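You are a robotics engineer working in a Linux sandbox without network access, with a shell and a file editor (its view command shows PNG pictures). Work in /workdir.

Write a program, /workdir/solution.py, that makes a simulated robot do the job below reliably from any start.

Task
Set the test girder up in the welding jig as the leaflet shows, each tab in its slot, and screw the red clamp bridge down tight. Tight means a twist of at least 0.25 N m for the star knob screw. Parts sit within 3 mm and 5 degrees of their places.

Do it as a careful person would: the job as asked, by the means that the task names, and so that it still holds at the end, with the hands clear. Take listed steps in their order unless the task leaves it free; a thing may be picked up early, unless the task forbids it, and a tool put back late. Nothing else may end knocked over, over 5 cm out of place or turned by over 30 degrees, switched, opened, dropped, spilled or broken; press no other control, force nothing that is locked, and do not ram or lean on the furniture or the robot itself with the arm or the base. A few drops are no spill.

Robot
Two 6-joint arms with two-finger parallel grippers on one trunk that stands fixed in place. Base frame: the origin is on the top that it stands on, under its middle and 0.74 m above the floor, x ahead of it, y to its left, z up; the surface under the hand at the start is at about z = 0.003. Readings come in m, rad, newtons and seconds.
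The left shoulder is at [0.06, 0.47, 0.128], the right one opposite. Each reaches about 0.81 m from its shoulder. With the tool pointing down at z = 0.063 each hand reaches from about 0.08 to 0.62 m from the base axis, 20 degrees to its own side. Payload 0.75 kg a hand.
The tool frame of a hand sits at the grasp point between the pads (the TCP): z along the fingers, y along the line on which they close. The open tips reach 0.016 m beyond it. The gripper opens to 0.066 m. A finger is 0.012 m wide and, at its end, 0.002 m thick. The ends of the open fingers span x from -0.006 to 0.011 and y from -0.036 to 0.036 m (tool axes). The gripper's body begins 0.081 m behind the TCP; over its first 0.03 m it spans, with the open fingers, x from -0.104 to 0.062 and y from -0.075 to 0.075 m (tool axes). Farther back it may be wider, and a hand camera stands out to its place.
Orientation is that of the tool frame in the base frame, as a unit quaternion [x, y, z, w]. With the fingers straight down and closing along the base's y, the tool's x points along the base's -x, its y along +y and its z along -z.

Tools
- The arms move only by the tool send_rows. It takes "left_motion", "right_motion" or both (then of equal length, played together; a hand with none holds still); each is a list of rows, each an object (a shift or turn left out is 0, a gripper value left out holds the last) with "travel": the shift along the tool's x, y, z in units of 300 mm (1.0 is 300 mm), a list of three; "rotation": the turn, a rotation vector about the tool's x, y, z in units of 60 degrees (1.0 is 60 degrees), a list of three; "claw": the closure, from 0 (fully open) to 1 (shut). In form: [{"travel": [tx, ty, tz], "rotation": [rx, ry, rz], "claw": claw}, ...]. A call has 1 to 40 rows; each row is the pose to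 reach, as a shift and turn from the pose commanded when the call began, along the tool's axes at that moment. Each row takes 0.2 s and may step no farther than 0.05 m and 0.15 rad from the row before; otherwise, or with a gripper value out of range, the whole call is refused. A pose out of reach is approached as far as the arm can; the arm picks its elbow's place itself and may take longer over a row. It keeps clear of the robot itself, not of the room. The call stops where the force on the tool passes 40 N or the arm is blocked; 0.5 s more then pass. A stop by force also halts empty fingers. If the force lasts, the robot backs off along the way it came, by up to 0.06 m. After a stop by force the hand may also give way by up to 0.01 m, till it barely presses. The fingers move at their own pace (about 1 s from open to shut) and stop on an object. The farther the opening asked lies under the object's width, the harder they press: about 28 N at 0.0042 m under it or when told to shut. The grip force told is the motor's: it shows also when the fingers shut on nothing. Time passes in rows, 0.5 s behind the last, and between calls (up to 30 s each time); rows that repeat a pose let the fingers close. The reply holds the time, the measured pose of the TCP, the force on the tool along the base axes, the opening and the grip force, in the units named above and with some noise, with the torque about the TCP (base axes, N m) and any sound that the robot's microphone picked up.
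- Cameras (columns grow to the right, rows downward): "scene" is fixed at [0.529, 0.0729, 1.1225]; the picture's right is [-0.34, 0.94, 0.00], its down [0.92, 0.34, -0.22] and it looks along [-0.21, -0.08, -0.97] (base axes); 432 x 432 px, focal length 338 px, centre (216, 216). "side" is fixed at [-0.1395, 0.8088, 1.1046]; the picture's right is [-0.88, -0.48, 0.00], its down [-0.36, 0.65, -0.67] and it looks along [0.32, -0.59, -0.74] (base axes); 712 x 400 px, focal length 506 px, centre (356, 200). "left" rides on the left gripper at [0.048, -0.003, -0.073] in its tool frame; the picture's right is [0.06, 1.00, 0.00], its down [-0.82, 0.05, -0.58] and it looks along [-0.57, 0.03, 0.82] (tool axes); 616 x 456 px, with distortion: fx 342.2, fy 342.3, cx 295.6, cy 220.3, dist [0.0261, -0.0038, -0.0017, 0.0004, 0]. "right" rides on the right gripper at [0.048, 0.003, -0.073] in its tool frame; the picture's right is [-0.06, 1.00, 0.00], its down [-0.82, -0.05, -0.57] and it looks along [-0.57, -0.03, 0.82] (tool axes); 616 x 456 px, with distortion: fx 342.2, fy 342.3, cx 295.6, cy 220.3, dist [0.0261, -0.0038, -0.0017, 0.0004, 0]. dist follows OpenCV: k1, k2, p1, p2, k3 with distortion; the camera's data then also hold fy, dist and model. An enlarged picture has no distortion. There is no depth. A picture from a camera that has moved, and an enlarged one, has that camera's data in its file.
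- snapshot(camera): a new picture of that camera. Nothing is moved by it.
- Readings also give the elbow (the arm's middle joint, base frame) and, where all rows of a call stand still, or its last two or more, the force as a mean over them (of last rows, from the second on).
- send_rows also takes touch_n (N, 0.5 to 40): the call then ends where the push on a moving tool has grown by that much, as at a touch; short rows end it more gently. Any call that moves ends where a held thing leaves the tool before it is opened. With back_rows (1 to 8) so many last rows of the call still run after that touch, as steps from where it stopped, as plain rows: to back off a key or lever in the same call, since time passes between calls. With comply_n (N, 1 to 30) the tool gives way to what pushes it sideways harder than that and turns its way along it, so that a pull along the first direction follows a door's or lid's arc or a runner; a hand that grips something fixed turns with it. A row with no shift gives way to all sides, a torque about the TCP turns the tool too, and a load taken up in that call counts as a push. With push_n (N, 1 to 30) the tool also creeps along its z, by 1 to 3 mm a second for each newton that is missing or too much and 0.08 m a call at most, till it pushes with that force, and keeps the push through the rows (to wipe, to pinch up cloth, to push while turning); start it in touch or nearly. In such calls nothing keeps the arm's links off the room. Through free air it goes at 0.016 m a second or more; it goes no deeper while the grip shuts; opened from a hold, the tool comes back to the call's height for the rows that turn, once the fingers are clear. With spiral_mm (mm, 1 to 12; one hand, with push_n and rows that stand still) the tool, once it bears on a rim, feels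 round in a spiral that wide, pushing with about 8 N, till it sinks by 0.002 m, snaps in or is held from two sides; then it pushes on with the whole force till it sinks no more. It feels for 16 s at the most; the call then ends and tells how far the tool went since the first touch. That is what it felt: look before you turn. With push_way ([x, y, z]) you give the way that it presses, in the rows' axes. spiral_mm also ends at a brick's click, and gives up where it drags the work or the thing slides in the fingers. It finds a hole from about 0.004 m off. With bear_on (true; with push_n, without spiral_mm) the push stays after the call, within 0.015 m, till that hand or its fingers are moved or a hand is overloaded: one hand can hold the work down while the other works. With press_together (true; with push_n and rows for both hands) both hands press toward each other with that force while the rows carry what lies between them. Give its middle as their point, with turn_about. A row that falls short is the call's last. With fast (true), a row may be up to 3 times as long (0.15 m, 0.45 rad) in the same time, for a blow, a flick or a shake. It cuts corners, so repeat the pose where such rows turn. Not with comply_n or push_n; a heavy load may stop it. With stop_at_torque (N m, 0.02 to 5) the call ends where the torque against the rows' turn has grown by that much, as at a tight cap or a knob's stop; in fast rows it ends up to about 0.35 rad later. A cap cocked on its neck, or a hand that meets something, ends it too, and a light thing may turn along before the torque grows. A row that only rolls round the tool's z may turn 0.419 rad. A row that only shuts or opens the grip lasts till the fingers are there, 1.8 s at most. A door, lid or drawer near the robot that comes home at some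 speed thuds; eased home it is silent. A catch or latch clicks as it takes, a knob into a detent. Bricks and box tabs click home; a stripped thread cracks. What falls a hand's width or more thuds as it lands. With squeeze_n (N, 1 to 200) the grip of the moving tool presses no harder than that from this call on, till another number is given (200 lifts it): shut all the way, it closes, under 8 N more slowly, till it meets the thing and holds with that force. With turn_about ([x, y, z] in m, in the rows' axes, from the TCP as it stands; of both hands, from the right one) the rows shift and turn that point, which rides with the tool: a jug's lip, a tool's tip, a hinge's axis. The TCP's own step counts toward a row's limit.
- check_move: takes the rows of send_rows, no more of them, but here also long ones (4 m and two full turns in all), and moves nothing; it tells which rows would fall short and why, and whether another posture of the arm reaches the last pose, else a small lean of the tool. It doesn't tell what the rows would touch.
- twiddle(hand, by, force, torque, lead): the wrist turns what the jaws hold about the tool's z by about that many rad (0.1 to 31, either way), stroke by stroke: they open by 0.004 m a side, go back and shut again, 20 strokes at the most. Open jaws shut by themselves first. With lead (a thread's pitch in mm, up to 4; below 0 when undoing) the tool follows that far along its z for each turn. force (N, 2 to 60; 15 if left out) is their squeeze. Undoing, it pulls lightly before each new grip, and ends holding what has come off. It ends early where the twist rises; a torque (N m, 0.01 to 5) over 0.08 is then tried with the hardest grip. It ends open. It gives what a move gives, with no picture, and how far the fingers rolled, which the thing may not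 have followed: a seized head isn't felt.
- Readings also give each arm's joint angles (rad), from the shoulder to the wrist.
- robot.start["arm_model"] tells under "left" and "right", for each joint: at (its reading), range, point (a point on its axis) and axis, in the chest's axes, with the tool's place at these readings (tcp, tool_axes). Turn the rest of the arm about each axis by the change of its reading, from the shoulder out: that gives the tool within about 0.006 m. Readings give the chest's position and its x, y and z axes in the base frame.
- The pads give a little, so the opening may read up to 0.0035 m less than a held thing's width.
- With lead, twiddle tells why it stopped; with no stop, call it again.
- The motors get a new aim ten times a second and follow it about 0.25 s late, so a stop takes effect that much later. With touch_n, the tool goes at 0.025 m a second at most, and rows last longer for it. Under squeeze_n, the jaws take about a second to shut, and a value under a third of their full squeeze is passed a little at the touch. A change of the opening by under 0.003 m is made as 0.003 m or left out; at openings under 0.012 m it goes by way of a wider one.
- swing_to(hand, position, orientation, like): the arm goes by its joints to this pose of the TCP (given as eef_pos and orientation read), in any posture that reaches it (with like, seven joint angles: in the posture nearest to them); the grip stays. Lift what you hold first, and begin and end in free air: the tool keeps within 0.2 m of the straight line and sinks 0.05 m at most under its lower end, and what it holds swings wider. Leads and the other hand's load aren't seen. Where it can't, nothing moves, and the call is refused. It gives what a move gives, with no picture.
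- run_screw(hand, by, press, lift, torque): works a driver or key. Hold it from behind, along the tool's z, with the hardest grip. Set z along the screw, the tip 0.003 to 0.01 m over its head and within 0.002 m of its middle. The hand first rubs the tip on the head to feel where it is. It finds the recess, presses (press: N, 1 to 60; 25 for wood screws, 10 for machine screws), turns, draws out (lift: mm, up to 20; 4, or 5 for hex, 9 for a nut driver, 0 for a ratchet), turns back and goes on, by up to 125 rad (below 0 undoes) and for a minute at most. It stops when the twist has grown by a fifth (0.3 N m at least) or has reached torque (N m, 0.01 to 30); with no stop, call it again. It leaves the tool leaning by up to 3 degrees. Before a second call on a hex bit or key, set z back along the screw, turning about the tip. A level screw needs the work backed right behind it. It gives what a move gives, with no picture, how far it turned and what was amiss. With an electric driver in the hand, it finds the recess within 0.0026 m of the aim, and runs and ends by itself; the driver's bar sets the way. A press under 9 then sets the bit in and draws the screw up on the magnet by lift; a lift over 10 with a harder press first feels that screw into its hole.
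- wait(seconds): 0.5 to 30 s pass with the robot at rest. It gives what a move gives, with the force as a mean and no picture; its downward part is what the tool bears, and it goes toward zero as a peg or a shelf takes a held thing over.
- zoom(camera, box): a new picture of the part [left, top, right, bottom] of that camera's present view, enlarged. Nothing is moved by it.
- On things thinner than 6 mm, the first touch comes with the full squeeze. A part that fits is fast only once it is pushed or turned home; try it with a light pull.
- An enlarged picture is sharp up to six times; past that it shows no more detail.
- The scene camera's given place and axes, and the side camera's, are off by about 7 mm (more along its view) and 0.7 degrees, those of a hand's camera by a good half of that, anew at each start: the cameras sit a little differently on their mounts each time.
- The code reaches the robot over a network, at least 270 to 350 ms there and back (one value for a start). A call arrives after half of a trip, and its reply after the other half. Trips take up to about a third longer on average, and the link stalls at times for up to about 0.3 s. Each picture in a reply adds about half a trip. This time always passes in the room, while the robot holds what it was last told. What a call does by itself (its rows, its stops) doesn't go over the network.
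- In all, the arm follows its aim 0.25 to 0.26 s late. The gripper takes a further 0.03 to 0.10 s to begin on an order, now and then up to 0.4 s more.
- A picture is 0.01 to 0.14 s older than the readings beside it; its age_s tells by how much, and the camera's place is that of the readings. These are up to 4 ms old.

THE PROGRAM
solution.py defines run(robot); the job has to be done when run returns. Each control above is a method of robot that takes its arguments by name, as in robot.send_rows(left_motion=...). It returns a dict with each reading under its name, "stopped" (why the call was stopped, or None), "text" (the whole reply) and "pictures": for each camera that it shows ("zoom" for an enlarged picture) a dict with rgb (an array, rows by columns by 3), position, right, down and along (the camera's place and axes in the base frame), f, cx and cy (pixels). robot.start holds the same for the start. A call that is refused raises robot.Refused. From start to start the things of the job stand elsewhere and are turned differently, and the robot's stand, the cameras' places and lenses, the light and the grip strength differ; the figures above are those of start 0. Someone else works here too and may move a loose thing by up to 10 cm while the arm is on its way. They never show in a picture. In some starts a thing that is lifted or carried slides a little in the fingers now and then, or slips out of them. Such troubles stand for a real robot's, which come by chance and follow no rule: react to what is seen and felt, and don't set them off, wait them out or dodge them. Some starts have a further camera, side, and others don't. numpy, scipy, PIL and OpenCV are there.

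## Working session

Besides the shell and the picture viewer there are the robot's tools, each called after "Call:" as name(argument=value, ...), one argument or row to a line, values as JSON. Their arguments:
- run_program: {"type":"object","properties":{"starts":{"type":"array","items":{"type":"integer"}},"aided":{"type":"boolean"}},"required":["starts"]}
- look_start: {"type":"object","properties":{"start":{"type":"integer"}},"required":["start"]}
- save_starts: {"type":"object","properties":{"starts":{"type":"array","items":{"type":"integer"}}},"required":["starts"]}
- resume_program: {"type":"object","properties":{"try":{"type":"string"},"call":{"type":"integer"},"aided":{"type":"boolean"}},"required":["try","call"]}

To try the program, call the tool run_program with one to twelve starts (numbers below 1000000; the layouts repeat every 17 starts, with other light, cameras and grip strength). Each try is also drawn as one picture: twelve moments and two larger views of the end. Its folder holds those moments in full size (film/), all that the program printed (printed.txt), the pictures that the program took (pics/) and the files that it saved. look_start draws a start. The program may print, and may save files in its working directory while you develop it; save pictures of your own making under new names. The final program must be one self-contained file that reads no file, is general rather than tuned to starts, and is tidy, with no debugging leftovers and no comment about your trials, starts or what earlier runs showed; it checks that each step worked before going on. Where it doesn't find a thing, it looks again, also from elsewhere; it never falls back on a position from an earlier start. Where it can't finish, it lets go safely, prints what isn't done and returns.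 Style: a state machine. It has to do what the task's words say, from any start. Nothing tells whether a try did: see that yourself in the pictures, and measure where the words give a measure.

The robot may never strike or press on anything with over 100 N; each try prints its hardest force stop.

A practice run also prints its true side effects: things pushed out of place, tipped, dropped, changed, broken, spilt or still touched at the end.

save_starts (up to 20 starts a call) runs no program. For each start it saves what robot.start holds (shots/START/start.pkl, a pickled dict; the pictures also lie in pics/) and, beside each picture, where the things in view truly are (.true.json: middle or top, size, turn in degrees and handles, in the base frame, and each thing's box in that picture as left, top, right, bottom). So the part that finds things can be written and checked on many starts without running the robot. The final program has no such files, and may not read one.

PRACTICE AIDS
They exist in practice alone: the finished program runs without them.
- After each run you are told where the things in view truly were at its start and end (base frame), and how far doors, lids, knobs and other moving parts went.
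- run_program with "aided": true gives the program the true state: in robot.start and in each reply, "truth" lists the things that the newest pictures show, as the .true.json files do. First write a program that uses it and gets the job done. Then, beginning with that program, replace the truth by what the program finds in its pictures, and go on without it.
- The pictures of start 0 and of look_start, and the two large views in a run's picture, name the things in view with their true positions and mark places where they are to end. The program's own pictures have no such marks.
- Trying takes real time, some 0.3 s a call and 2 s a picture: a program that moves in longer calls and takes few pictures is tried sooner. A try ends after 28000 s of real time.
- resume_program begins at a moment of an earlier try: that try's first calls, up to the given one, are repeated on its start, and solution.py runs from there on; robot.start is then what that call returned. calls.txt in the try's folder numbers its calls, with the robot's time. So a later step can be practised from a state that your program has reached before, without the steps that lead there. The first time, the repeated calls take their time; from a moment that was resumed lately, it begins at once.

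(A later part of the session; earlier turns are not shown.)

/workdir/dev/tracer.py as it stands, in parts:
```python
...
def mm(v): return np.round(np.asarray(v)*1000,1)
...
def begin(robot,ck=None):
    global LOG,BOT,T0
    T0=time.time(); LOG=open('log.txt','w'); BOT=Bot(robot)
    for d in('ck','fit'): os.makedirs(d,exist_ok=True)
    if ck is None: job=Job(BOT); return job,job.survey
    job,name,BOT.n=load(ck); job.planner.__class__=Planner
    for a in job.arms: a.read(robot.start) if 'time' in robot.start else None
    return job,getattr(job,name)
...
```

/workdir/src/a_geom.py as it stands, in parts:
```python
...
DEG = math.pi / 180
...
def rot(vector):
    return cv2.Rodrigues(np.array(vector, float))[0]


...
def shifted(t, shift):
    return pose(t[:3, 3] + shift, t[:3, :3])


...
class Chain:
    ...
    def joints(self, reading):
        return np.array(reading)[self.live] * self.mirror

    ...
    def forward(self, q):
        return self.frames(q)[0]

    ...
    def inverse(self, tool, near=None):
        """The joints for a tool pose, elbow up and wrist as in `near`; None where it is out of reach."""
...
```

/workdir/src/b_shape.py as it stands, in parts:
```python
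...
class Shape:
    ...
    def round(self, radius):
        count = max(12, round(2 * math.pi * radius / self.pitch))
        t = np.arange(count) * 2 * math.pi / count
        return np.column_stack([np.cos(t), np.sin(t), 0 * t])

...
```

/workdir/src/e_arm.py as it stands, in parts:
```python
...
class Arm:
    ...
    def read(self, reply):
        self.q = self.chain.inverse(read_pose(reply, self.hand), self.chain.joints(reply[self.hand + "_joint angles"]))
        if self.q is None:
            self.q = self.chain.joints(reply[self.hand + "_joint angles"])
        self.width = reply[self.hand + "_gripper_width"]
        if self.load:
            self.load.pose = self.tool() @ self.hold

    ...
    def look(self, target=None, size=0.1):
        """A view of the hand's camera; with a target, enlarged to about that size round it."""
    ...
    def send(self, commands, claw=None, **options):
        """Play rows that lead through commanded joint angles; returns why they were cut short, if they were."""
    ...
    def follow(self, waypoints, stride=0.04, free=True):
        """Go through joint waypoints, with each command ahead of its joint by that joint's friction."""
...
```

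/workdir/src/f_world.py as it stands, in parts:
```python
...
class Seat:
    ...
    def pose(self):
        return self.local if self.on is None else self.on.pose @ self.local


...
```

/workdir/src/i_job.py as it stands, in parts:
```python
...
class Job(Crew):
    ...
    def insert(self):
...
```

```bash
cd /workdir; cat runs/013_start19/out.txt
```

```text
up 10mm [  0.    -2.79 -28.57  -0.    31.37   0.  ]
hi           cmd-q0 [  5.  -36.8 -36.6   8.   37.4   8. ] q-q0 [  4.7 -10.4 -34.1   1.7  39.2   4.2] xyz [-2.6  1.1 15.6]
lo3          cmd-q0 [-2.  7.  8. -4. -6. -4.] q-q0 [  0.  -11.1   7.2  -0.1  -9.5   1.2] xyz [0.2 0.3 3.6]
hi           cmd-q0 [  5.  -36.8 -36.6   8.   37.4   8. ] q-q0 [  2.9 -11.5 -28.9   4.4  35.9   4. ] xyz [-2.5  0.5 14.6]
lo3          cmd-q0 [-2.  7.  8. -4. -6. -4.] q-q0 [ -2.5 -11.9   8.6   1.7 -10.9  -3.1] xyz [ 1.  -0.2  3.6]
hi           cmd-q0 [  5.  -36.8 -36.6   8.   37.4   8. ] q-q0 [  2.8 -10.8 -25.8   3.6  34.8   2.1] xyz [-2.5 -0.  13.3]
lo3          cmd-q0 [-2.  7.  8. -4. -6. -4.] q-q0 [ -2.7 -10.    7.2   1.7 -11.5  -3.3] xyz [1.3 0.1 3. ]
hi           cmd-q0 [  5.  -36.8 -36.6   8.   37.4   8. ] q-q0 [  3.5 -12.3 -30.3   5.3  35.3   6.2] xyz [-2.7  1.1 15.4]
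lo3          cmd-q0 [-2.  7.  8. -4. -6. -4.] q-q0 [  0.9 -10.7   6.4  -5.4  -6.4  -1.9] xyz [ 0.5 -0.4  3.6]
wait [ 0.1 -9.1  9.1 -4.5 -8.9 -2.7]
hi           cmd-q0 [  5.  -36.8 -36.6   8.   37.4   8. ] q-q0 [  5.3 -13.9 -20.5   1.7  29.   10.9] xyz [-3.3  0.5 13.3]
lo8          cmd-q0 [-2.  7.  8. -4. -6. -4.] q-q0 [-1.6 -4.2  4.7  0.9 -7.6 -2.1] xyz [0.8 0.1 0.8]
hi           cmd-q0 [  5.  -36.8 -36.6   8.   37.4   8. ] q-q0 [  4.9  -8.4 -34.3   2.6  39.1   8.8] xyz [-2.8  1.3 14.6]
lo8          cmd-q0 [-2.  7.  8. -4. -6. -4.] q-q0 [ -0.5 -11.1   5.4   0.8  -6.   -1. ] xyz [ 0.1 -0.   4.1]
hi           cmd-q0 [  5.  -36.8 -36.6   8.   37.4   8. ] q-q0 [  4.6 -11.6 -33.1   3.5  38.4   3. ] xyz [-2.9  1.2 15.9]
lo8          cmd-q0 [-2.  7.  8. -4. -6. -4.] q-q0 [  0.3 -10.9   6.2  -1.9  -7.7  -2.8] xyz [0.3 0.1 3.8]
hi           cmd-q0 [  5.  -36.8 -36.6   8.   37.4   8. ] q-q0 [  2.9 -13.9 -20.5   4.4  29.9   6.7] xyz [-2.8  0.  13.3]
lo8          cmd-q0 [-2.  7.  8. -4. -6. -4.] q-q0 [ -1.8 -11.8   9.3   1.7 -11.8  -5.2] xyz [ 0.7 -0.   3.3]
wait [ -2.1 -11.3  12.1   0.9 -12.5  -5.4]
hi           cmd-q0 [  5.  -36.8 -36.6   8.   37.4   8. ] q-q0 [  4.8 -17.9 -17.2   4.4  26.2   5.8] xyz [-3.6  0.5 14.4]
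lo20         cmd-q0 [-2.  7.  8. -4. -6. -4.] q-q0 [-0.6 -8.9  6.7  1.7 -7.6  3.3] xyz [-0.   0.1  2.6]
hi           cmd-q0 [  5.  -36.8 -36.6   8.   37.4   8. ] q-q0 [  3.9 -14.  -26.    4.4  35.5   4.9] xyz [-3.2  0.3 15. ]
lo20         cmd-q0 [-2.  7.  8. -4. -6. -4.] q-q0 [-0.1 -9.4  7.2 -1.  -8.5  1.2] xyz [0.3 0.  2.7]
hi           cmd-q0 [  5.  -36.8 -36.6   8.   37.4   8. ] q-q0 [  5.5 -15.5 -19.    3.5  28.3   4.9] xyz [-3.8  0.6 13.7]
lo20         cmd-q0 [-2.  7.  8. -4. -6. -4.] q-q0 [-1.4 -7.7  8.2 -0.1 -9.5 -0.2] xyz [ 0.7 -0.3  1.5]
hi           cmd-q0 [  5.  -36.8 -36.6   8.   37.4   8. ] q-q0 [  4.6 -10.2 -25.8   2.6  32.4   4. ] xyz [-2.9  0.8 13. ]
lo20         cmd-q0 [-2.  7.  8. -4. -6. -4.] q-q0 [ -0.5 -11.1   8.8  -1.9 -10.2   0.9] xyz [ 0.6 -0.2  3.1]
wait [ -1.  -11.5  12.9  -1.  -12.1   0.3]
hi           cmd-q0 [  5.  -36.8 -36.6   8.   37.4   8. ] q-q0 [  5.1 -12.5 -30.3   1.7  37.4   4.6] xyz [-3.   0.8 15.5]
step1        cmd-q0 [  4.6 -34.6 -34.3   7.4  35.2   7.4] q-q0 [  5.3 -11.  -35.8   3.5  40.5   4.7] xyz [-3.1  1.5 16.4]
step2        cmd-q0 [  4.3 -32.4 -32.1   6.8  33.    6.8] q-q0 [  4.8 -11.8 -34.7   5.2  34.8   4.1] xyz [-2.7  2.3 16.5]
step3        cmd-q0 [  3.9 -30.2 -29.9   6.2  30.9   6.2] q-q0 [  5.2 -12.6 -31.3   5.2  27.8   6.2] xyz [-2.5  3.  15.9]
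step4        cmd-q0 [  3.6 -28.  -27.7   5.6  28.7   5.6] q-q0 [  4.5 -15.4 -17.9   5.2  17.1   5.5] xyz [-2.6  2.2 13.3]
step5        cmd-q0 [  3.2 -25.8 -25.4   5.   26.5   5. ] q-q0 [  4.7 -12.1 -24.9   4.4  28.    4. ] xyz [-2.9  1.6 13.7]
step6        cmd-q0 [  2.9 -23.7 -23.2   4.4  24.4   4.4] q-q0 [  4.3 -14.4 -21.6   4.3  22.5   5.3] xyz [-2.5  1.8 13.9]
step7        cmd-q0 [  2.5 -21.5 -21.    3.8  22.2   3.8] q-q0 [  3.9 -15.9 -15.    5.2  14.7   4.8] xyz [-2.4  1.9 12.7]
step8        cmd-q0 [  2.2 -19.3 -18.7   3.2  20.    3.2] q-q0 [  3.6 -15.7 -10.3   5.2   9.9   4.5] xyz [-2.3  1.8 11.2]
step9        cmd-q0 [  1.8 -17.1 -16.5   2.6  17.9   2.6] q-q0 [  2.6 -16.9  -8.3   5.2   9.    3.5] xyz [-2.   1.3 11.2]
step10       cmd-q0 [  1.5 -14.9 -14.3   2.   15.7   2. ] q-q0 [  1.8 -16.3  -9.2   5.2   9.4   2.7] xyz [-1.6  1.2 11.2]
step11       cmd-q0 [  1.1 -12.7 -12.1   1.4  13.5   1.4] q-q0 [  1.2 -15.  -10.8   0.8   9.7   2.4] xyz [-0.4  0.8 11. ]
step12       cmd-q0 [  0.8 -10.5  -9.8   0.8  11.3   0.8] q-q0 [  2.  -16.5  -5.7  -0.2   4.2   3.2] xyz [-0.6  0.9 10.2]
step13       cmd-q0 [ 0.5 -8.3 -7.6  0.2  9.2  0.2] q-q0 [ -0.7 -15.1  -3.6   3.5   3.5   0.3] xyz [-0.2  0.3  8.9]
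step14       cmd-q0 [ 0.1 -6.1 -5.4 -0.4  7.  -0.4] q-q0 [ -0.8 -15.5  -2.7   3.5   3.    0.2] xyz [-0.2  0.2  8.8]
step15       cmd-q0 [-0.3 -3.9 -3.1 -1.   4.8 -1. ] q-q0 [  0.2 -13.8  -3.3  -1.    1.9   1.5] xyz [0.3 0.3 8.1]
step16       cmd-q0 [-0.6 -1.8 -0.9 -1.6  2.7 -1.6] q-q0 [ -0.6 -14.    4.8  -0.1  -4.2   0.6] xyz [ 0.2 -0.3  5.8]
step17       cmd-q0 [-1.   0.4  1.3 -2.2  0.5 -2.2] q-q0 [ -0.5 -14.2   6.5  -1.   -3.    0.8] xyz [ 0.  -0.9  5.4]
step18       cmd-q0 [-1.3  2.6  3.5 -2.8 -1.7 -2.8] q-q0 [ -0.7 -12.7   5.9  -0.1  -2.1   0.5] xyz [-0.1 -0.9  4.8]
step19       cmd-q0 [-1.6  4.8  5.8 -3.4 -3.8 -3.4] q-q0 [ -0.5 -12.6   6.3  -1.9  -6.2   0.9] xyz [ 0.5 -0.4  4.6]
step20       cmd-q0 [-2.  7.  8. -4. -6. -4.] q-q0 [  0.2 -12.4  12.   -2.8 -13.9   1.6] xyz [ 0.5 -0.1  2.8]
step21       cmd-q0 [-2.4  9.2 10.2 -4.6 -8.2 -4.6] q-q0 [ -0.   -2.3  11.1  -1.8 -12.3  -5.8] xyz [ 0.3 -0.2 -2.1]
step22       cmd-q0 [ -2.7  11.4  12.5  -5.2 -10.3  -5.2] q-q0 [ -0.4  -3.8  14.6  -2.7 -16.2  -6.1] xyz [ 0.6 -0.4 -2.4]
step23       cmd-q0 [ -3.   13.6  14.7  -5.8 -12.5  -5.8] q-q0 [ -1.7  -1.2  15.1  -3.6 -16.6  -4.6] xyz [ 1.3 -0.9 -3.9]
step24       cmd-q0 [ -3.4  15.8  16.9  -6.4 -14.7  -6.4] q-q0 [ -1.8  -1.4  16.5  -3.6 -17.8  -4.7] xyz [ 1.3 -1.  -4.2]
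back23       cmd-q0 [ -3.   13.6  14.7  -5.8 -12.5  -5.8] q-q0 [ -1.9  -2.6  19.8  -3.6 -19.9  -4.8] xyz [ 1.2 -1.3 -4.6]
back22       cmd-q0 [ -2.7  11.4  12.5  -5.2 -10.3  -5.2] q-q0 [ -1.6  -2.7  20.7  -4.5 -18.   -4.4] xyz [ 0.9 -1.8 -4.8]
back21       cmd-q0 [-2.4  9.2 10.2 -4.6 -8.2 -4.6] q-q0 [-1.7 -1.7 17.3 -5.4 -8.5 -4.4] xyz [ 0.5 -2.9 -4.3]
back20       cmd-q0 [-2.  7.  8. -4. -6. -4.] q-q0 [ -2.9  -1.9  17.4  -1.8 -10.1  -6. ] xyz [ 0.6 -2.6 -4.2]
back19       cmd-q0 [-1.6  4.8  5.8 -3.4 -3.8 -3.4] q-q0 [-2.8 -1.6 16.8 -1.8 -9.8 -5.9] xyz [ 0.6 -2.5 -4.2]
back18       cmd-q0 [-1.3  2.6  3.5 -2.8 -1.7 -2.8] q-q0 [-2.5 -2.4 17.6 -2.7 -7.1 -5.4] xyz [ 0.2 -3.1 -4. ]
back17       cmd-q0 [-1.   0.4  1.3 -2.2  0.5 -2.2] q-q0 [-2.3 -2.8 11.2 -1.8 -3.  -5.3] xyz [ 0.3 -2.4 -1.9]
back16       cmd-q0 [-0.6 -1.8 -0.9 -1.6  2.7 -1.6] q-q0 [-2.4 -2.9  6.6 -1.8 -2.9 -5.5] xyz [ 0.9 -1.6 -0.5]
back15       cmd-q0 [-0.3 -3.9 -3.1 -1.   4.8 -1. ] q-q0 [-1.6 -3.   6.9 -1.8 -3.  -4.6] xyz [ 0.5 -1.4 -0.5]
back14       cmd-q0 [ 0.1 -6.1 -5.4 -0.4  7.  -0.4] q-q0 [-0.4 -1.9  4.6 -2.7  0.9 -3.4] xyz [-0.  -1.4 -0.4]
back13       cmd-q0 [ 0.5 -8.3 -7.6  0.2  9.2  0.2] q-q0 [-0.2 -1.7  1.  -2.6  8.8 -3.2] xyz [-0.5 -2.   0.6]
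back12       cmd-q0 [  0.8 -10.5  -9.8   0.8  11.3   0.8] q-q0 [ 0.7 -2.5 -1.3  0.9  5.6  0.2] xyz [-0.9 -0.4  1.7]
back11       cmd-q0 [  1.1 -12.7 -12.1   1.4  13.5   1.4] q-q0 [ 0.4 -3.5 -1.7  1.8  4.3 -0.2] xyz [-0.7 -0.1  2.3]
back10       cmd-q0 [  1.5 -14.9 -14.3   2.   15.7   2. ] q-q0 [ 0.5 -3.7 -1.6  1.8  4.4 -0.1] xyz [-0.8 -0.1  2.4]
back9        cmd-q0 [  1.8 -17.1 -16.5   2.6  17.9   2.6] q-q0 [ 1.5 -3.9 -8.3  0.9 14.  -0.1] xyz [-1.3 -0.3  4.5]
```

```bash
cd /workdir; cat > solution.py <<'EOF'
import sys; sys.path.insert(0,'/workdir/dev')
from tracer import *
import tracer
def run(robot):
    f=open('out.txt','w'); job,_=begin(robot); a=job.arms[1]; D=[]
    T=pose([0.33,-0.03,0.12],rot(Z*63*DEG)@rot(Y*math.pi)); q=a.chain.inverse(T); a.follow([q])
    up=a.chain.inverse(shifted(T,Z*0.01))-q
    def show(tag):
        r=tracer.BOT.last; v=a.look()
        print('%-7s'%tag,'cmd',np.round((a.command-q)*1e3,1),'ik',np.round((a.q-q)*1e3,1),'rd',np.round((a.chain.joints(r['right_joint angles'])-q)*1e3,1),'cam',np.round((v.q-q)*1e3,1),mm(a.chain.forward(v.q)[:3,3]-T[:3,3]),file=f,flush=True)
        return v
    def go(cmds,tag):
        a.send(cmds); show(tag)
    for k in range(6):
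        r=tracer.BOT.wait(seconds=0.5); a.read(r); v=show('wait')
    np.set_printoptions(precision=6); print(r['right_eef_pos'],r['right_orientation'],r['right_joint angles'],r['right_elbow'],v.given,file=f); np.set_printoptions(precision=2)
    s=np.sign(up); s[[0,3,5]]=1; hi=q+up*1.0+FRICTION[(s>0).astype(int),range(6)]+np.array([3,0,0,4,0,4])*1e-3; lo=q+FRICTION[(s<0).astype(int),range(6)]
    for n in (3,12):
        for k in range(4):
            go([a.command+(hi-a.command)*min(1,i/3) for i in range(1,5)],'hi')
            go([hi+(lo-hi)*i/n for i in range(1,n+1)]+[lo],'lo%d'%n)
        r=tracer.BOT.wait(seconds=2); a.read(r); show('wait')
    go([a.command+(hi-a.command)*min(1,i/3) for i in range(1,5)],'hi')
    for i in range(1,25,2): go([hi+(lo-hi)*i/20],'step%d'%i)
EOF
```

```text
(no output)
```

Call:
run_program(
  starts=[19],
)

```text
start 19: the program ran to its end; ended at 84 s after 75 calls; force stops 0; side effects: none; picture: runs/014_start19/film.png
truly, at the start (base frame, m): dark bottom flange middle [0.226, 0.385, 0.023], turned -90.0 degrees; bright top flange middle [0.319, 0.384, 0.023], turned -93.0 degrees; long web plate middle [0.385, 0.385, 0.04], turned -90.0 degrees; narrow stiffener middle [0.452, 0.497, 0.037], turned -90.0 degrees; narrow stiffener middle [0.452, 0.452, 0.037], turned -90.0 degrees; narrow stiffener middle [0.452, 0.407, 0.037], turned -90.0 degrees; narrow stiffener middle [0.452, 0.362, 0.037], turned -90.0 degrees; girder end plate middle [0.452, 0.317, 0.037], turned -90.0 degrees; girder end plate middle [0.452, 0.272, 0.037], turned -90.0 degrees; yellow stop disc middle [0.434, 0.054, 0.017], turned 115.0 degrees; yellow stop disc middle [0.057, -0.154, 0.017], turned -110.0 degrees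; yellow stop disc middle [0.538, -0.239, 0.017], turned -77.0 degrees; yellow stop disc middle [0.095, -0.043, 0.017], turned -69.0 degrees; yellow stop disc middle [0.451, -0.038, 0.017], turned -2.0 degrees; yellow stop disc middle [0.316, -0.439, 0.017], turned -130.0 degrees; brass earth stud middle [0.452, -0.199, 0.058], turned -90.0 degrees
truly, at the end (base frame, m): dark bottom flange middle [0.226, 0.385, 0.023], turned -90.0 degrees; bright top flange middle [0.319, 0.384, 0.023], turned -93.0 degrees; long web plate middle [0.385, 0.385, 0.04], turned -90.0 degrees; narrow stiffener middle [0.452, 0.497, 0.037], turned -90.0 degrees; narrow stiffener middle [0.452, 0.452, 0.037], turned -90.0 degrees; narrow stiffener middle [0.452, 0.407, 0.037], turned -90.0 degrees; narrow stiffener middle [0.452, 0.362, 0.037], turned -90.0 degrees; girder end plate middle [0.452, 0.317, 0.037], turned -90.0 degrees; girder end plate middle [0.452, 0.272, 0.037], turned -90.0 degrees; yellow stop disc middle [0.434, 0.054, 0.017], turned 115.0 degrees; yellow stop disc middle [0.057, -0.154, 0.017], turned -110.0 degrees; yellow stop disc middle [0.538, -0.239, 0.017], turned -77.0 degrees; yellow stop disc middle [0.095, -0.043, 0.017], turned -69.0 degrees; yellow stop disc middle [0.451, -0.038, 0.017], turned -2.0 degrees; yellow stop disc middle [0.316, -0.439, 0.017], turned -130.0 degrees; brass earth stud middle [0.452, -0.199, 0.058], turned -90.0 degrees
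```

```bash
cd /workdir; cat runs/014_start19/out.txt
```

```text
wait    cmd [ -2. -34.   8.  -4.  -6.  -4.] ik [ -1.2 -10.7   7.9  -2.8 -11.4   0.3] rd [ -1.1 -10.5   5.9  -3.   -9.    0.4] cam [-1.9 -9.9  5.6 -3.2 -8.6 -0.8] [ 1.7 -0.4  3.4]
wait    cmd [ -2. -34.   8.  -4.  -6.  -4.] ik [ -1.4 -11.5   8.6  -2.8 -11.3   0.1] rd [ -1.1 -12.5   7.9  -3.   -9.    0.4] cam [ -2.2 -11.3   7.3  -3.3  -9.3  -0.9] [ 1.7 -0.7  3.7]
wait    cmd [ -2. -34.   8.  -4.  -6.  -4.] ik [ -1.4 -13.2  10.4  -2.8 -11.5   0.1] rd [ -1.1 -12.5   8.9  -3.   -9.    0.4] cam [ -2.5 -12.4   8.   -3.2  -9.5  -1. ] [ 1.7 -0.9  4. ]
wait    cmd [ -2. -34.   8.  -4.  -6.  -4.] ik [ -1.5 -13.6  10.1  -2.8 -10.8   0. ] rd [ -1.1 -14.5   8.9  -3.   -9.    0.4] cam [ -2.9 -13.4   8.7  -3.   -9.8  -1.1] [ 1.9 -1.   4.3]
wait    cmd [ -2. -34.   8.  -4.  -6.  -4.] ik [ -1.1 -16.3  13.   -3.7 -12.8   0.4] rd [ -1.1 -15.5  10.9  -3.  -11.    0.4] cam [ -3.1 -14.2   9.   -3.   -9.9  -1.1] [ 1.9 -1.1  4.6]
wait    cmd [ -2. -34.   8.  -4.  -6.  -4.] ik [ -1.1 -16.3  12.2  -3.7 -11.9   0.4] rd [ -1.1 -15.5  10.9  -3.  -11.    0.4] cam [ -3.  -16.8  12.7  -2.8 -11.8  -0.9] [ 1.6 -1.4  4.9]
[0.331, -0.0309, 0.1248] [-0.522, 0.853, 0.002, 0.008] [1.019, 0.578, 0.0, 1.068, -0.003, 1.48, -0.079] [0.1718, -0.288, 0.3469] [[-0.861323  0.410036  0.299989  0.3066  ]
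 [ 0.508056  0.696892  0.506182 -0.0729  ]
 [-0.001507  0.588397 -0.808571  0.1969  ]
 [ 0.        0.        0.        1.      ]]
hi      cmd [  5.  -36.8 -36.6   8.   37.4   8. ] ik [  3.8 -16.2 -26.9   2.6  35.    4.9] rd [  4.9 -17.5 -26.1   2.   34.    4.4] cam [  2.5 -17.3 -25.9   1.7  33.9   2.9] [-2.  -0.1 16.7]
lo3     cmd [-2.  7.  8. -4. -6. -4.] ik [ 1.2 -9.8  4.9 -2.8 -4.9  2.7] rd [ 0.9 -8.5  0.9 -3.  -0.   2.4] cam [ 0.4 -8.5  1.4 -4.  -0.4  1.6] [ 0.4 -0.5  4. ]
hi      cmd [  5.  -36.8 -36.6   8.   37.4   8. ] ik [  3.9 -12.4 -21.8   1.7  28.8   5. ] rd [  4.9 -12.5 -24.1   3.   31.    4.4] cam [  3.2 -12.4 -23.    2.3  30.2   2.6] [-2.3  0.3 13.3]
lo3     cmd [-2.  7.  8. -4. -6. -4.] ik [  1.5 -13.1  12.2  -5.5 -14.3   1.5] rd [  0.9 -10.5   7.9  -5.   -9.    0.4] cam [  0.3 -10.9   9.   -5.7 -11.2   0.5] [ 1.  -0.3  2.9]
hi      cmd [  5.  -36.8 -36.6   8.   37.4   8. ] ik [  4.1 -10.6 -26.2   2.6  33.2   5.2] rd [  4.9 -10.5 -27.1   3.   34.    2.4] cam [  2.4 -10.6 -27.1   3.3  34.1   0.9] [-2.1  0.2 13.6]
lo3     cmd [-2.  7.  8. -4. -6. -4.] ik [ 0.4 -8.3  4.  -5.5 -6.4  2. ] rd [ 0.9 -8.5  1.9 -3.  -6.  -0.6] cam [-1.1 -8.   3.  -4.5 -5.4 -1.8] [ 1.5 -0.4  3.2]
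hi      cmd [  5.  -36.8 -36.6   8.   37.4   8. ] ik [  2.5  -8.2 -33.6   8.9  37.2   1.7] rd [  2.9  -8.5 -34.1   9.   40.    0.4] cam [  0.7  -8.6 -34.6   9.1  39.2  -1.2] [-2.   0.9 14.8]
lo3     cmd [-2.  7.  8. -4. -6. -4.] ik [ 1.  -7.9  3.3 -2.8 -5.2  0.8] rd [ 0.9 -7.5  0.9 -3.  -2.   0.4] cam [-0.1 -7.2  2.4 -3.4 -3.2 -1.2] [ 0.7 -0.3  3. ]
wait    cmd [-2.  7.  8. -4. -6. -4.] ik [ 0.6 -5.2  2.2 -2.7 -2.4  0.4] rd [ 0.9 -5.5  1.9 -3.  -2.   0.4] cam [-0.9 -5.1  3.3 -4.  -3.4 -1.6] [ 1.1 -0.7  1.7]
hi      cmd [  5.  -36.8 -36.6   8.   37.4   8. ] ik [  4.9 -15.3 -21.4   3.5  30.4   3.3] rd [  5.9 -14.5 -26.1   2.   34.    2.4] cam [  4.1 -14.1 -25.7   2.2  33.1   2. ] [-2.7  0.5 14.9]
lo12    cmd [-2.  7.  8. -4. -6. -4.] ik [ -0.1 -10.2   6.3  -1.   -6.8   1.3] rd [ 0.9 -8.5  1.9 -0.  -2.   0.4] cam [-1.5 -9.   4.7 -0.2 -4.2 -0.7] [ 0.6 -0.6  3.2]
hi      cmd [  5.  -36.8 -36.6   8.   37.4   8. ] ik [  2.5 -11.9 -22.6   6.2  29.1   3.4] rd [  2.9 -12.5 -22.1   5.   31.    2.4] cam [  1.6 -11.8 -24.1   4.7  30.4   1.3] [-1.9  0.3 13.3]
lo12    cmd [-2.  7.  8. -4. -6. -4.] ik [ -1.6 -14.8  16.9   1.7 -16.4  -0.5] rd [ -1.1 -12.5  12.9  -0.  -13.    0.4] cam [ -2.1 -12.   12.3  -0.1 -12.5  -1.1] [ 0.9 -0.7  2.5]
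hi      cmd [  5.  -36.8 -36.6   8.   37.4   8. ] ik [  4.4 -11.8 -33.8   3.5  39.3   3.8] rd [  5.9 -12.5 -32.1   2.   38.    4.4] cam [  3.9 -12.7 -32.5   4.5  38.    3.1] [-2.8  1.1 16.3]
lo12    cmd [-2.  7.  8. -4. -6. -4.] ik [ -1.8 -14.3  13.6   1.7 -13.6  -0.8] rd [ -1.1 -14.5  12.9  -0.  -13.   -0.6] cam [ -2.4 -13.4  13.1  -0.  -14.   -1.8] [ 1.  -0.7  3. ]
hi      cmd [  5.  -36.8 -36.6   8.   37.4   8. ] ik [  2.2 -14.5 -25.1   5.3  32.4   1.5] rd [  2.9 -14.5 -27.1   5.   34.    2.4] cam [  1.5 -13.1 -28.8   5.2  34.7   1.3] [-1.9  0.4 15.4]
lo12    cmd [-2.  7.  8. -4. -6. -4.] ik [-2.9 -7.  12.8  2.7 -9.4 -1.9] rd [-2.1 -5.5  8.9  2.  -6.  -0.6] cam [-3.8 -4.8  9.9  1.4 -7.1 -2.2] [ 1.  -1.5 -0.5]
wait    cmd [-2.  7.  8. -4. -6. -4.] ik [-3.1 -6.2 11.7  2.7 -9.1 -0.4] rd [-2.1 -3.5  7.9  2.  -6.  -0.6] cam [-4.  -3.8  8.6  1.3 -6.5 -2.3] [ 1.2 -1.4 -0.6]
hi      cmd [  5.  -36.8 -36.6   8.   37.4   8. ] ik [  5.4 -10.4 -27.2   3.6  35.8   6.5] rd [  4.9  -8.5 -31.1   3.   40.    4.4] cam [  3.6  -9.1 -31.5   3.9  38.9   3.4] [-2.7  0.6 14.1]
step1   cmd [  4.6 -34.6 -34.3   7.4  35.2   7.4] ik [  6.3 -10.2 -30.8   2.6  37.4   7.4] rd [  5.9 -10.5 -32.1   3.   40.    4.4] cam [  3.6 -10.2 -31.2   3.8  38.    3.5] [-2.7  0.7 14.6]
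step3   cmd [  3.9 -30.2 -29.9   6.2  30.9   6.2] ik [  5.  -10.7 -28.6   5.2  27.6   5.9] rd [  5.9 -10.5 -29.1   3.   29.    4.4] cam [  3.5 -10.9 -28.    4.1  26.7   3.3] [-1.8  2.1 14. ]
step5   cmd [  3.2 -25.8 -25.4   5.   26.5   5. ] ik [  4.8 -12.2 -23.8   3.5  25.2   5.8] rd [  4.9 -12.5 -26.1   5.   27.    4.4] cam [  3.6 -11.7 -25.    4.2  26.7   3.4] [-2.2  1.5 13.5]
step7   cmd [  2.5 -21.5 -21.    3.8  22.2   3.8] ik [  4.5 -12.2 -19.7   5.2  20.2   5.4] rd [  4.9 -12.5 -20.1   5.   22.    4.4] cam [  3.5 -11.9 -20.5   4.3  20.5   3.3] [-2.1  1.7 12.3]
step9   cmd [  1.8 -17.1 -16.5   2.6  17.9   2.6] ik [  4.2 -13.7  -7.4   4.3   7.6   5.1] rd [  4.9 -12.5 -10.1   5.   10.    4.4] cam [  2.5 -13.7  -8.3   4.4  13.6   2.8] [-2.3  0.4  9.5]
step11  cmd [  1.1 -12.7 -12.1   1.4  13.5   1.4] ik [  2.1 -12.9  -9.2   5.3  10.4   2.9] rd [  2.9 -12.5 -10.1   5.   12.    2.4] cam [  0.9 -13.  -10.3   4.4  11.5   1.3] [-1.1  0.7  9.8]
step13  cmd [ 0.5 -8.3 -7.6  0.2  9.2  0.2] ik [  1.7 -12.2  -6.   -0.1   4.8   2.9] rd [  2.9 -12.5  -5.1  -0.    5.    2.4] cam [  0.4 -12.9  -5.1  -0.    4.4   0.8] [-0.   0.4  8.2]
step15  cmd [-0.3 -3.9 -3.1 -1.   4.8 -1. ] ik [  1.6 -12.8  -3.3  -2.8   1.8   3. ] rd [  2.9 -12.5  -3.1  -3.    3.    2.4] cam [  0.6 -11.5  -4.9  -3.    2.6   1. ] [0.6 0.4 7.4]
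step17  cmd [-1.   0.4  1.3 -2.2  0.5 -2.2] ik [  2.2 -12.9   4.9  -3.7  -8.1   3.7] rd [  2.9 -12.5   3.9  -3.   -6.    2.4] cam [  0.4 -12.9   5.2  -3.   -6.8   0.9] [0.5 0.  5.1]
step19  cmd [-1.6  4.8  5.8 -3.4 -3.8 -3.4] ik [  2.  -12.8   7.   -4.6  -7.6   3.6] rd [  2.9 -12.5   5.9  -3.   -6.    2.4] cam [  0.2 -12.2   6.   -3.8  -6.4   0.8] [ 0.6 -0.3  4.5]
step21  cmd [-2.4  9.2 10.2 -4.6 -8.2 -4.6] ik [-0.3 -4.6 11.7 -3.6 -9.7  1.3] rd [ 0.9 -5.5 10.9 -3.  -9.   0.4] cam [-1.5 -4.  11.2 -4.2 -9.1 -0.1] [ 1.  -1.4 -1.3]
step23  cmd [ -3.   13.6  14.7  -5.8 -12.5  -5.8] ik [-0.6 -1.9 11.6 -4.5 -9.7  1. ] rd [-1.1 -1.5 10.9 -3.  -9.   0.4] cam [ -1.9  -1.6  11.9  -3.7 -11.2  -0.7] [ 1.3 -1.3 -2.7]
```

```bash
cd /workdir; ls; wc -l src/*.py dev/*.py; cat solution.py | head -50
```

```text
dev
pics
runs
shots
solution.py
src
start0
   164 src/a_geom.py
   195 src/b_shape.py
   270 src/c_models.py
   424 src/d_vision.py
   262 src/e_arm.py
   233 src/f_world.py
   305 src/g_plan.py
   123 src/h_crew.py
   202 src/i_job.py
    57 dev/mini.py
    15 dev/mont.py
    17 dev/parts.py
    29 dev/plan_test.py
    77 dev/pm.py
    30 dev/scene.py
    25 dev/t1.py
    18 dev/t10.py
     6 dev/t11.py
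    23 dev/t12.py
     9 dev/t13.py
    15 dev/t14.py
    59 dev/t15.py
    27 dev/t16.py
    17 dev/t17.py
     8 dev/t18.py
    13 dev/t19.py
    14 dev/t2.py
    19 dev/t20.py
    25 dev/t21.py
    18 dev/t22.py
    13 dev/t23.py
     9 dev/t24.py
    26 dev/t25.py
    10 dev/t26.py
    11 dev/t27.py
    18 dev/t28.py
    11 dev/t29.py
    14 dev/t3.py
    12 dev/t4.py
    42 dev/t5.py
    23 dev/t6.py
    31 dev/t7.py
    29 dev/t8.py
    11 dev/t9.py
   123 dev/tracer.py
    78 dev/util.py
    30 dev/why.py
  3190 total
import sys; sys.path.insert(0,'/workdir/dev')
from tracer import *
import tracer
def run(robot):
    f=open('out.txt','w'); job,_=begin(robot); a=job.arms[1]; D=[]
    T=pose([0.33,-0.03,0.12],rot(Z*63*DEG)@rot(Y*math.pi)); q=a.chain.inverse(T); a.follow([q])
    up=a.chain.inverse(shifted(T,Z*0.01))-q
    def show(tag):
        r=tracer.BOT.last; v=a.look()
        print('%-7s'%tag,'cmd',np.round((a.command-q)*1e3,1),'ik',np.round((a.q-q)*1e3,1),'rd',np.round((a.chain.joints(r['right_joint angles'])-q)*1e3,1),'cam',np.round((v.q-q)*1e3,1),mm(a.chain.forward(v.q)[:3,3]-T[:3,3]),file=f,flush=True)
        return v
    def go(cmds,tag):
        a.send(cmds); show(tag)
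    for k in range(6):
        r=tracer.BOT.wait(seconds=0.5); a.read(r); v=show('wait')
    np.set_printoptions(precision=6); print(r['right_eef_pos'],r['right_orientation'],r['right_joint angles'],r['right_elbow'],v.given,file=f); np.set_printoptions(precision=2)
    s=np.sign(up); s[[0,3,5]]=1; hi=q+up*1.0+FRICTION[(s>0).astype(int),range(6)]+np.array([3,0,0,4,0,4])*1e-3; lo=q+FRICTION[(s<0).astype(int),range(6)]
    for n in (3,12):
        for k in range(4):
            go([a.command+(hi-a.command)*min(1,i/3) for i in range(1,5)],'hi')
            go([hi+(lo-hi)*i/n for i in range(1,n+1)]+[lo],'lo%d'%n)
        r=tracer.BOT.wait(seconds=2); a.read(r); show('wait')
    go([a.command+(hi-a.command)*min(1,i/3) for i in range(1,5)],'hi')
    for i in range(1,25,2): go([hi+(lo-hi)*i/20],'step%d'%i)
```

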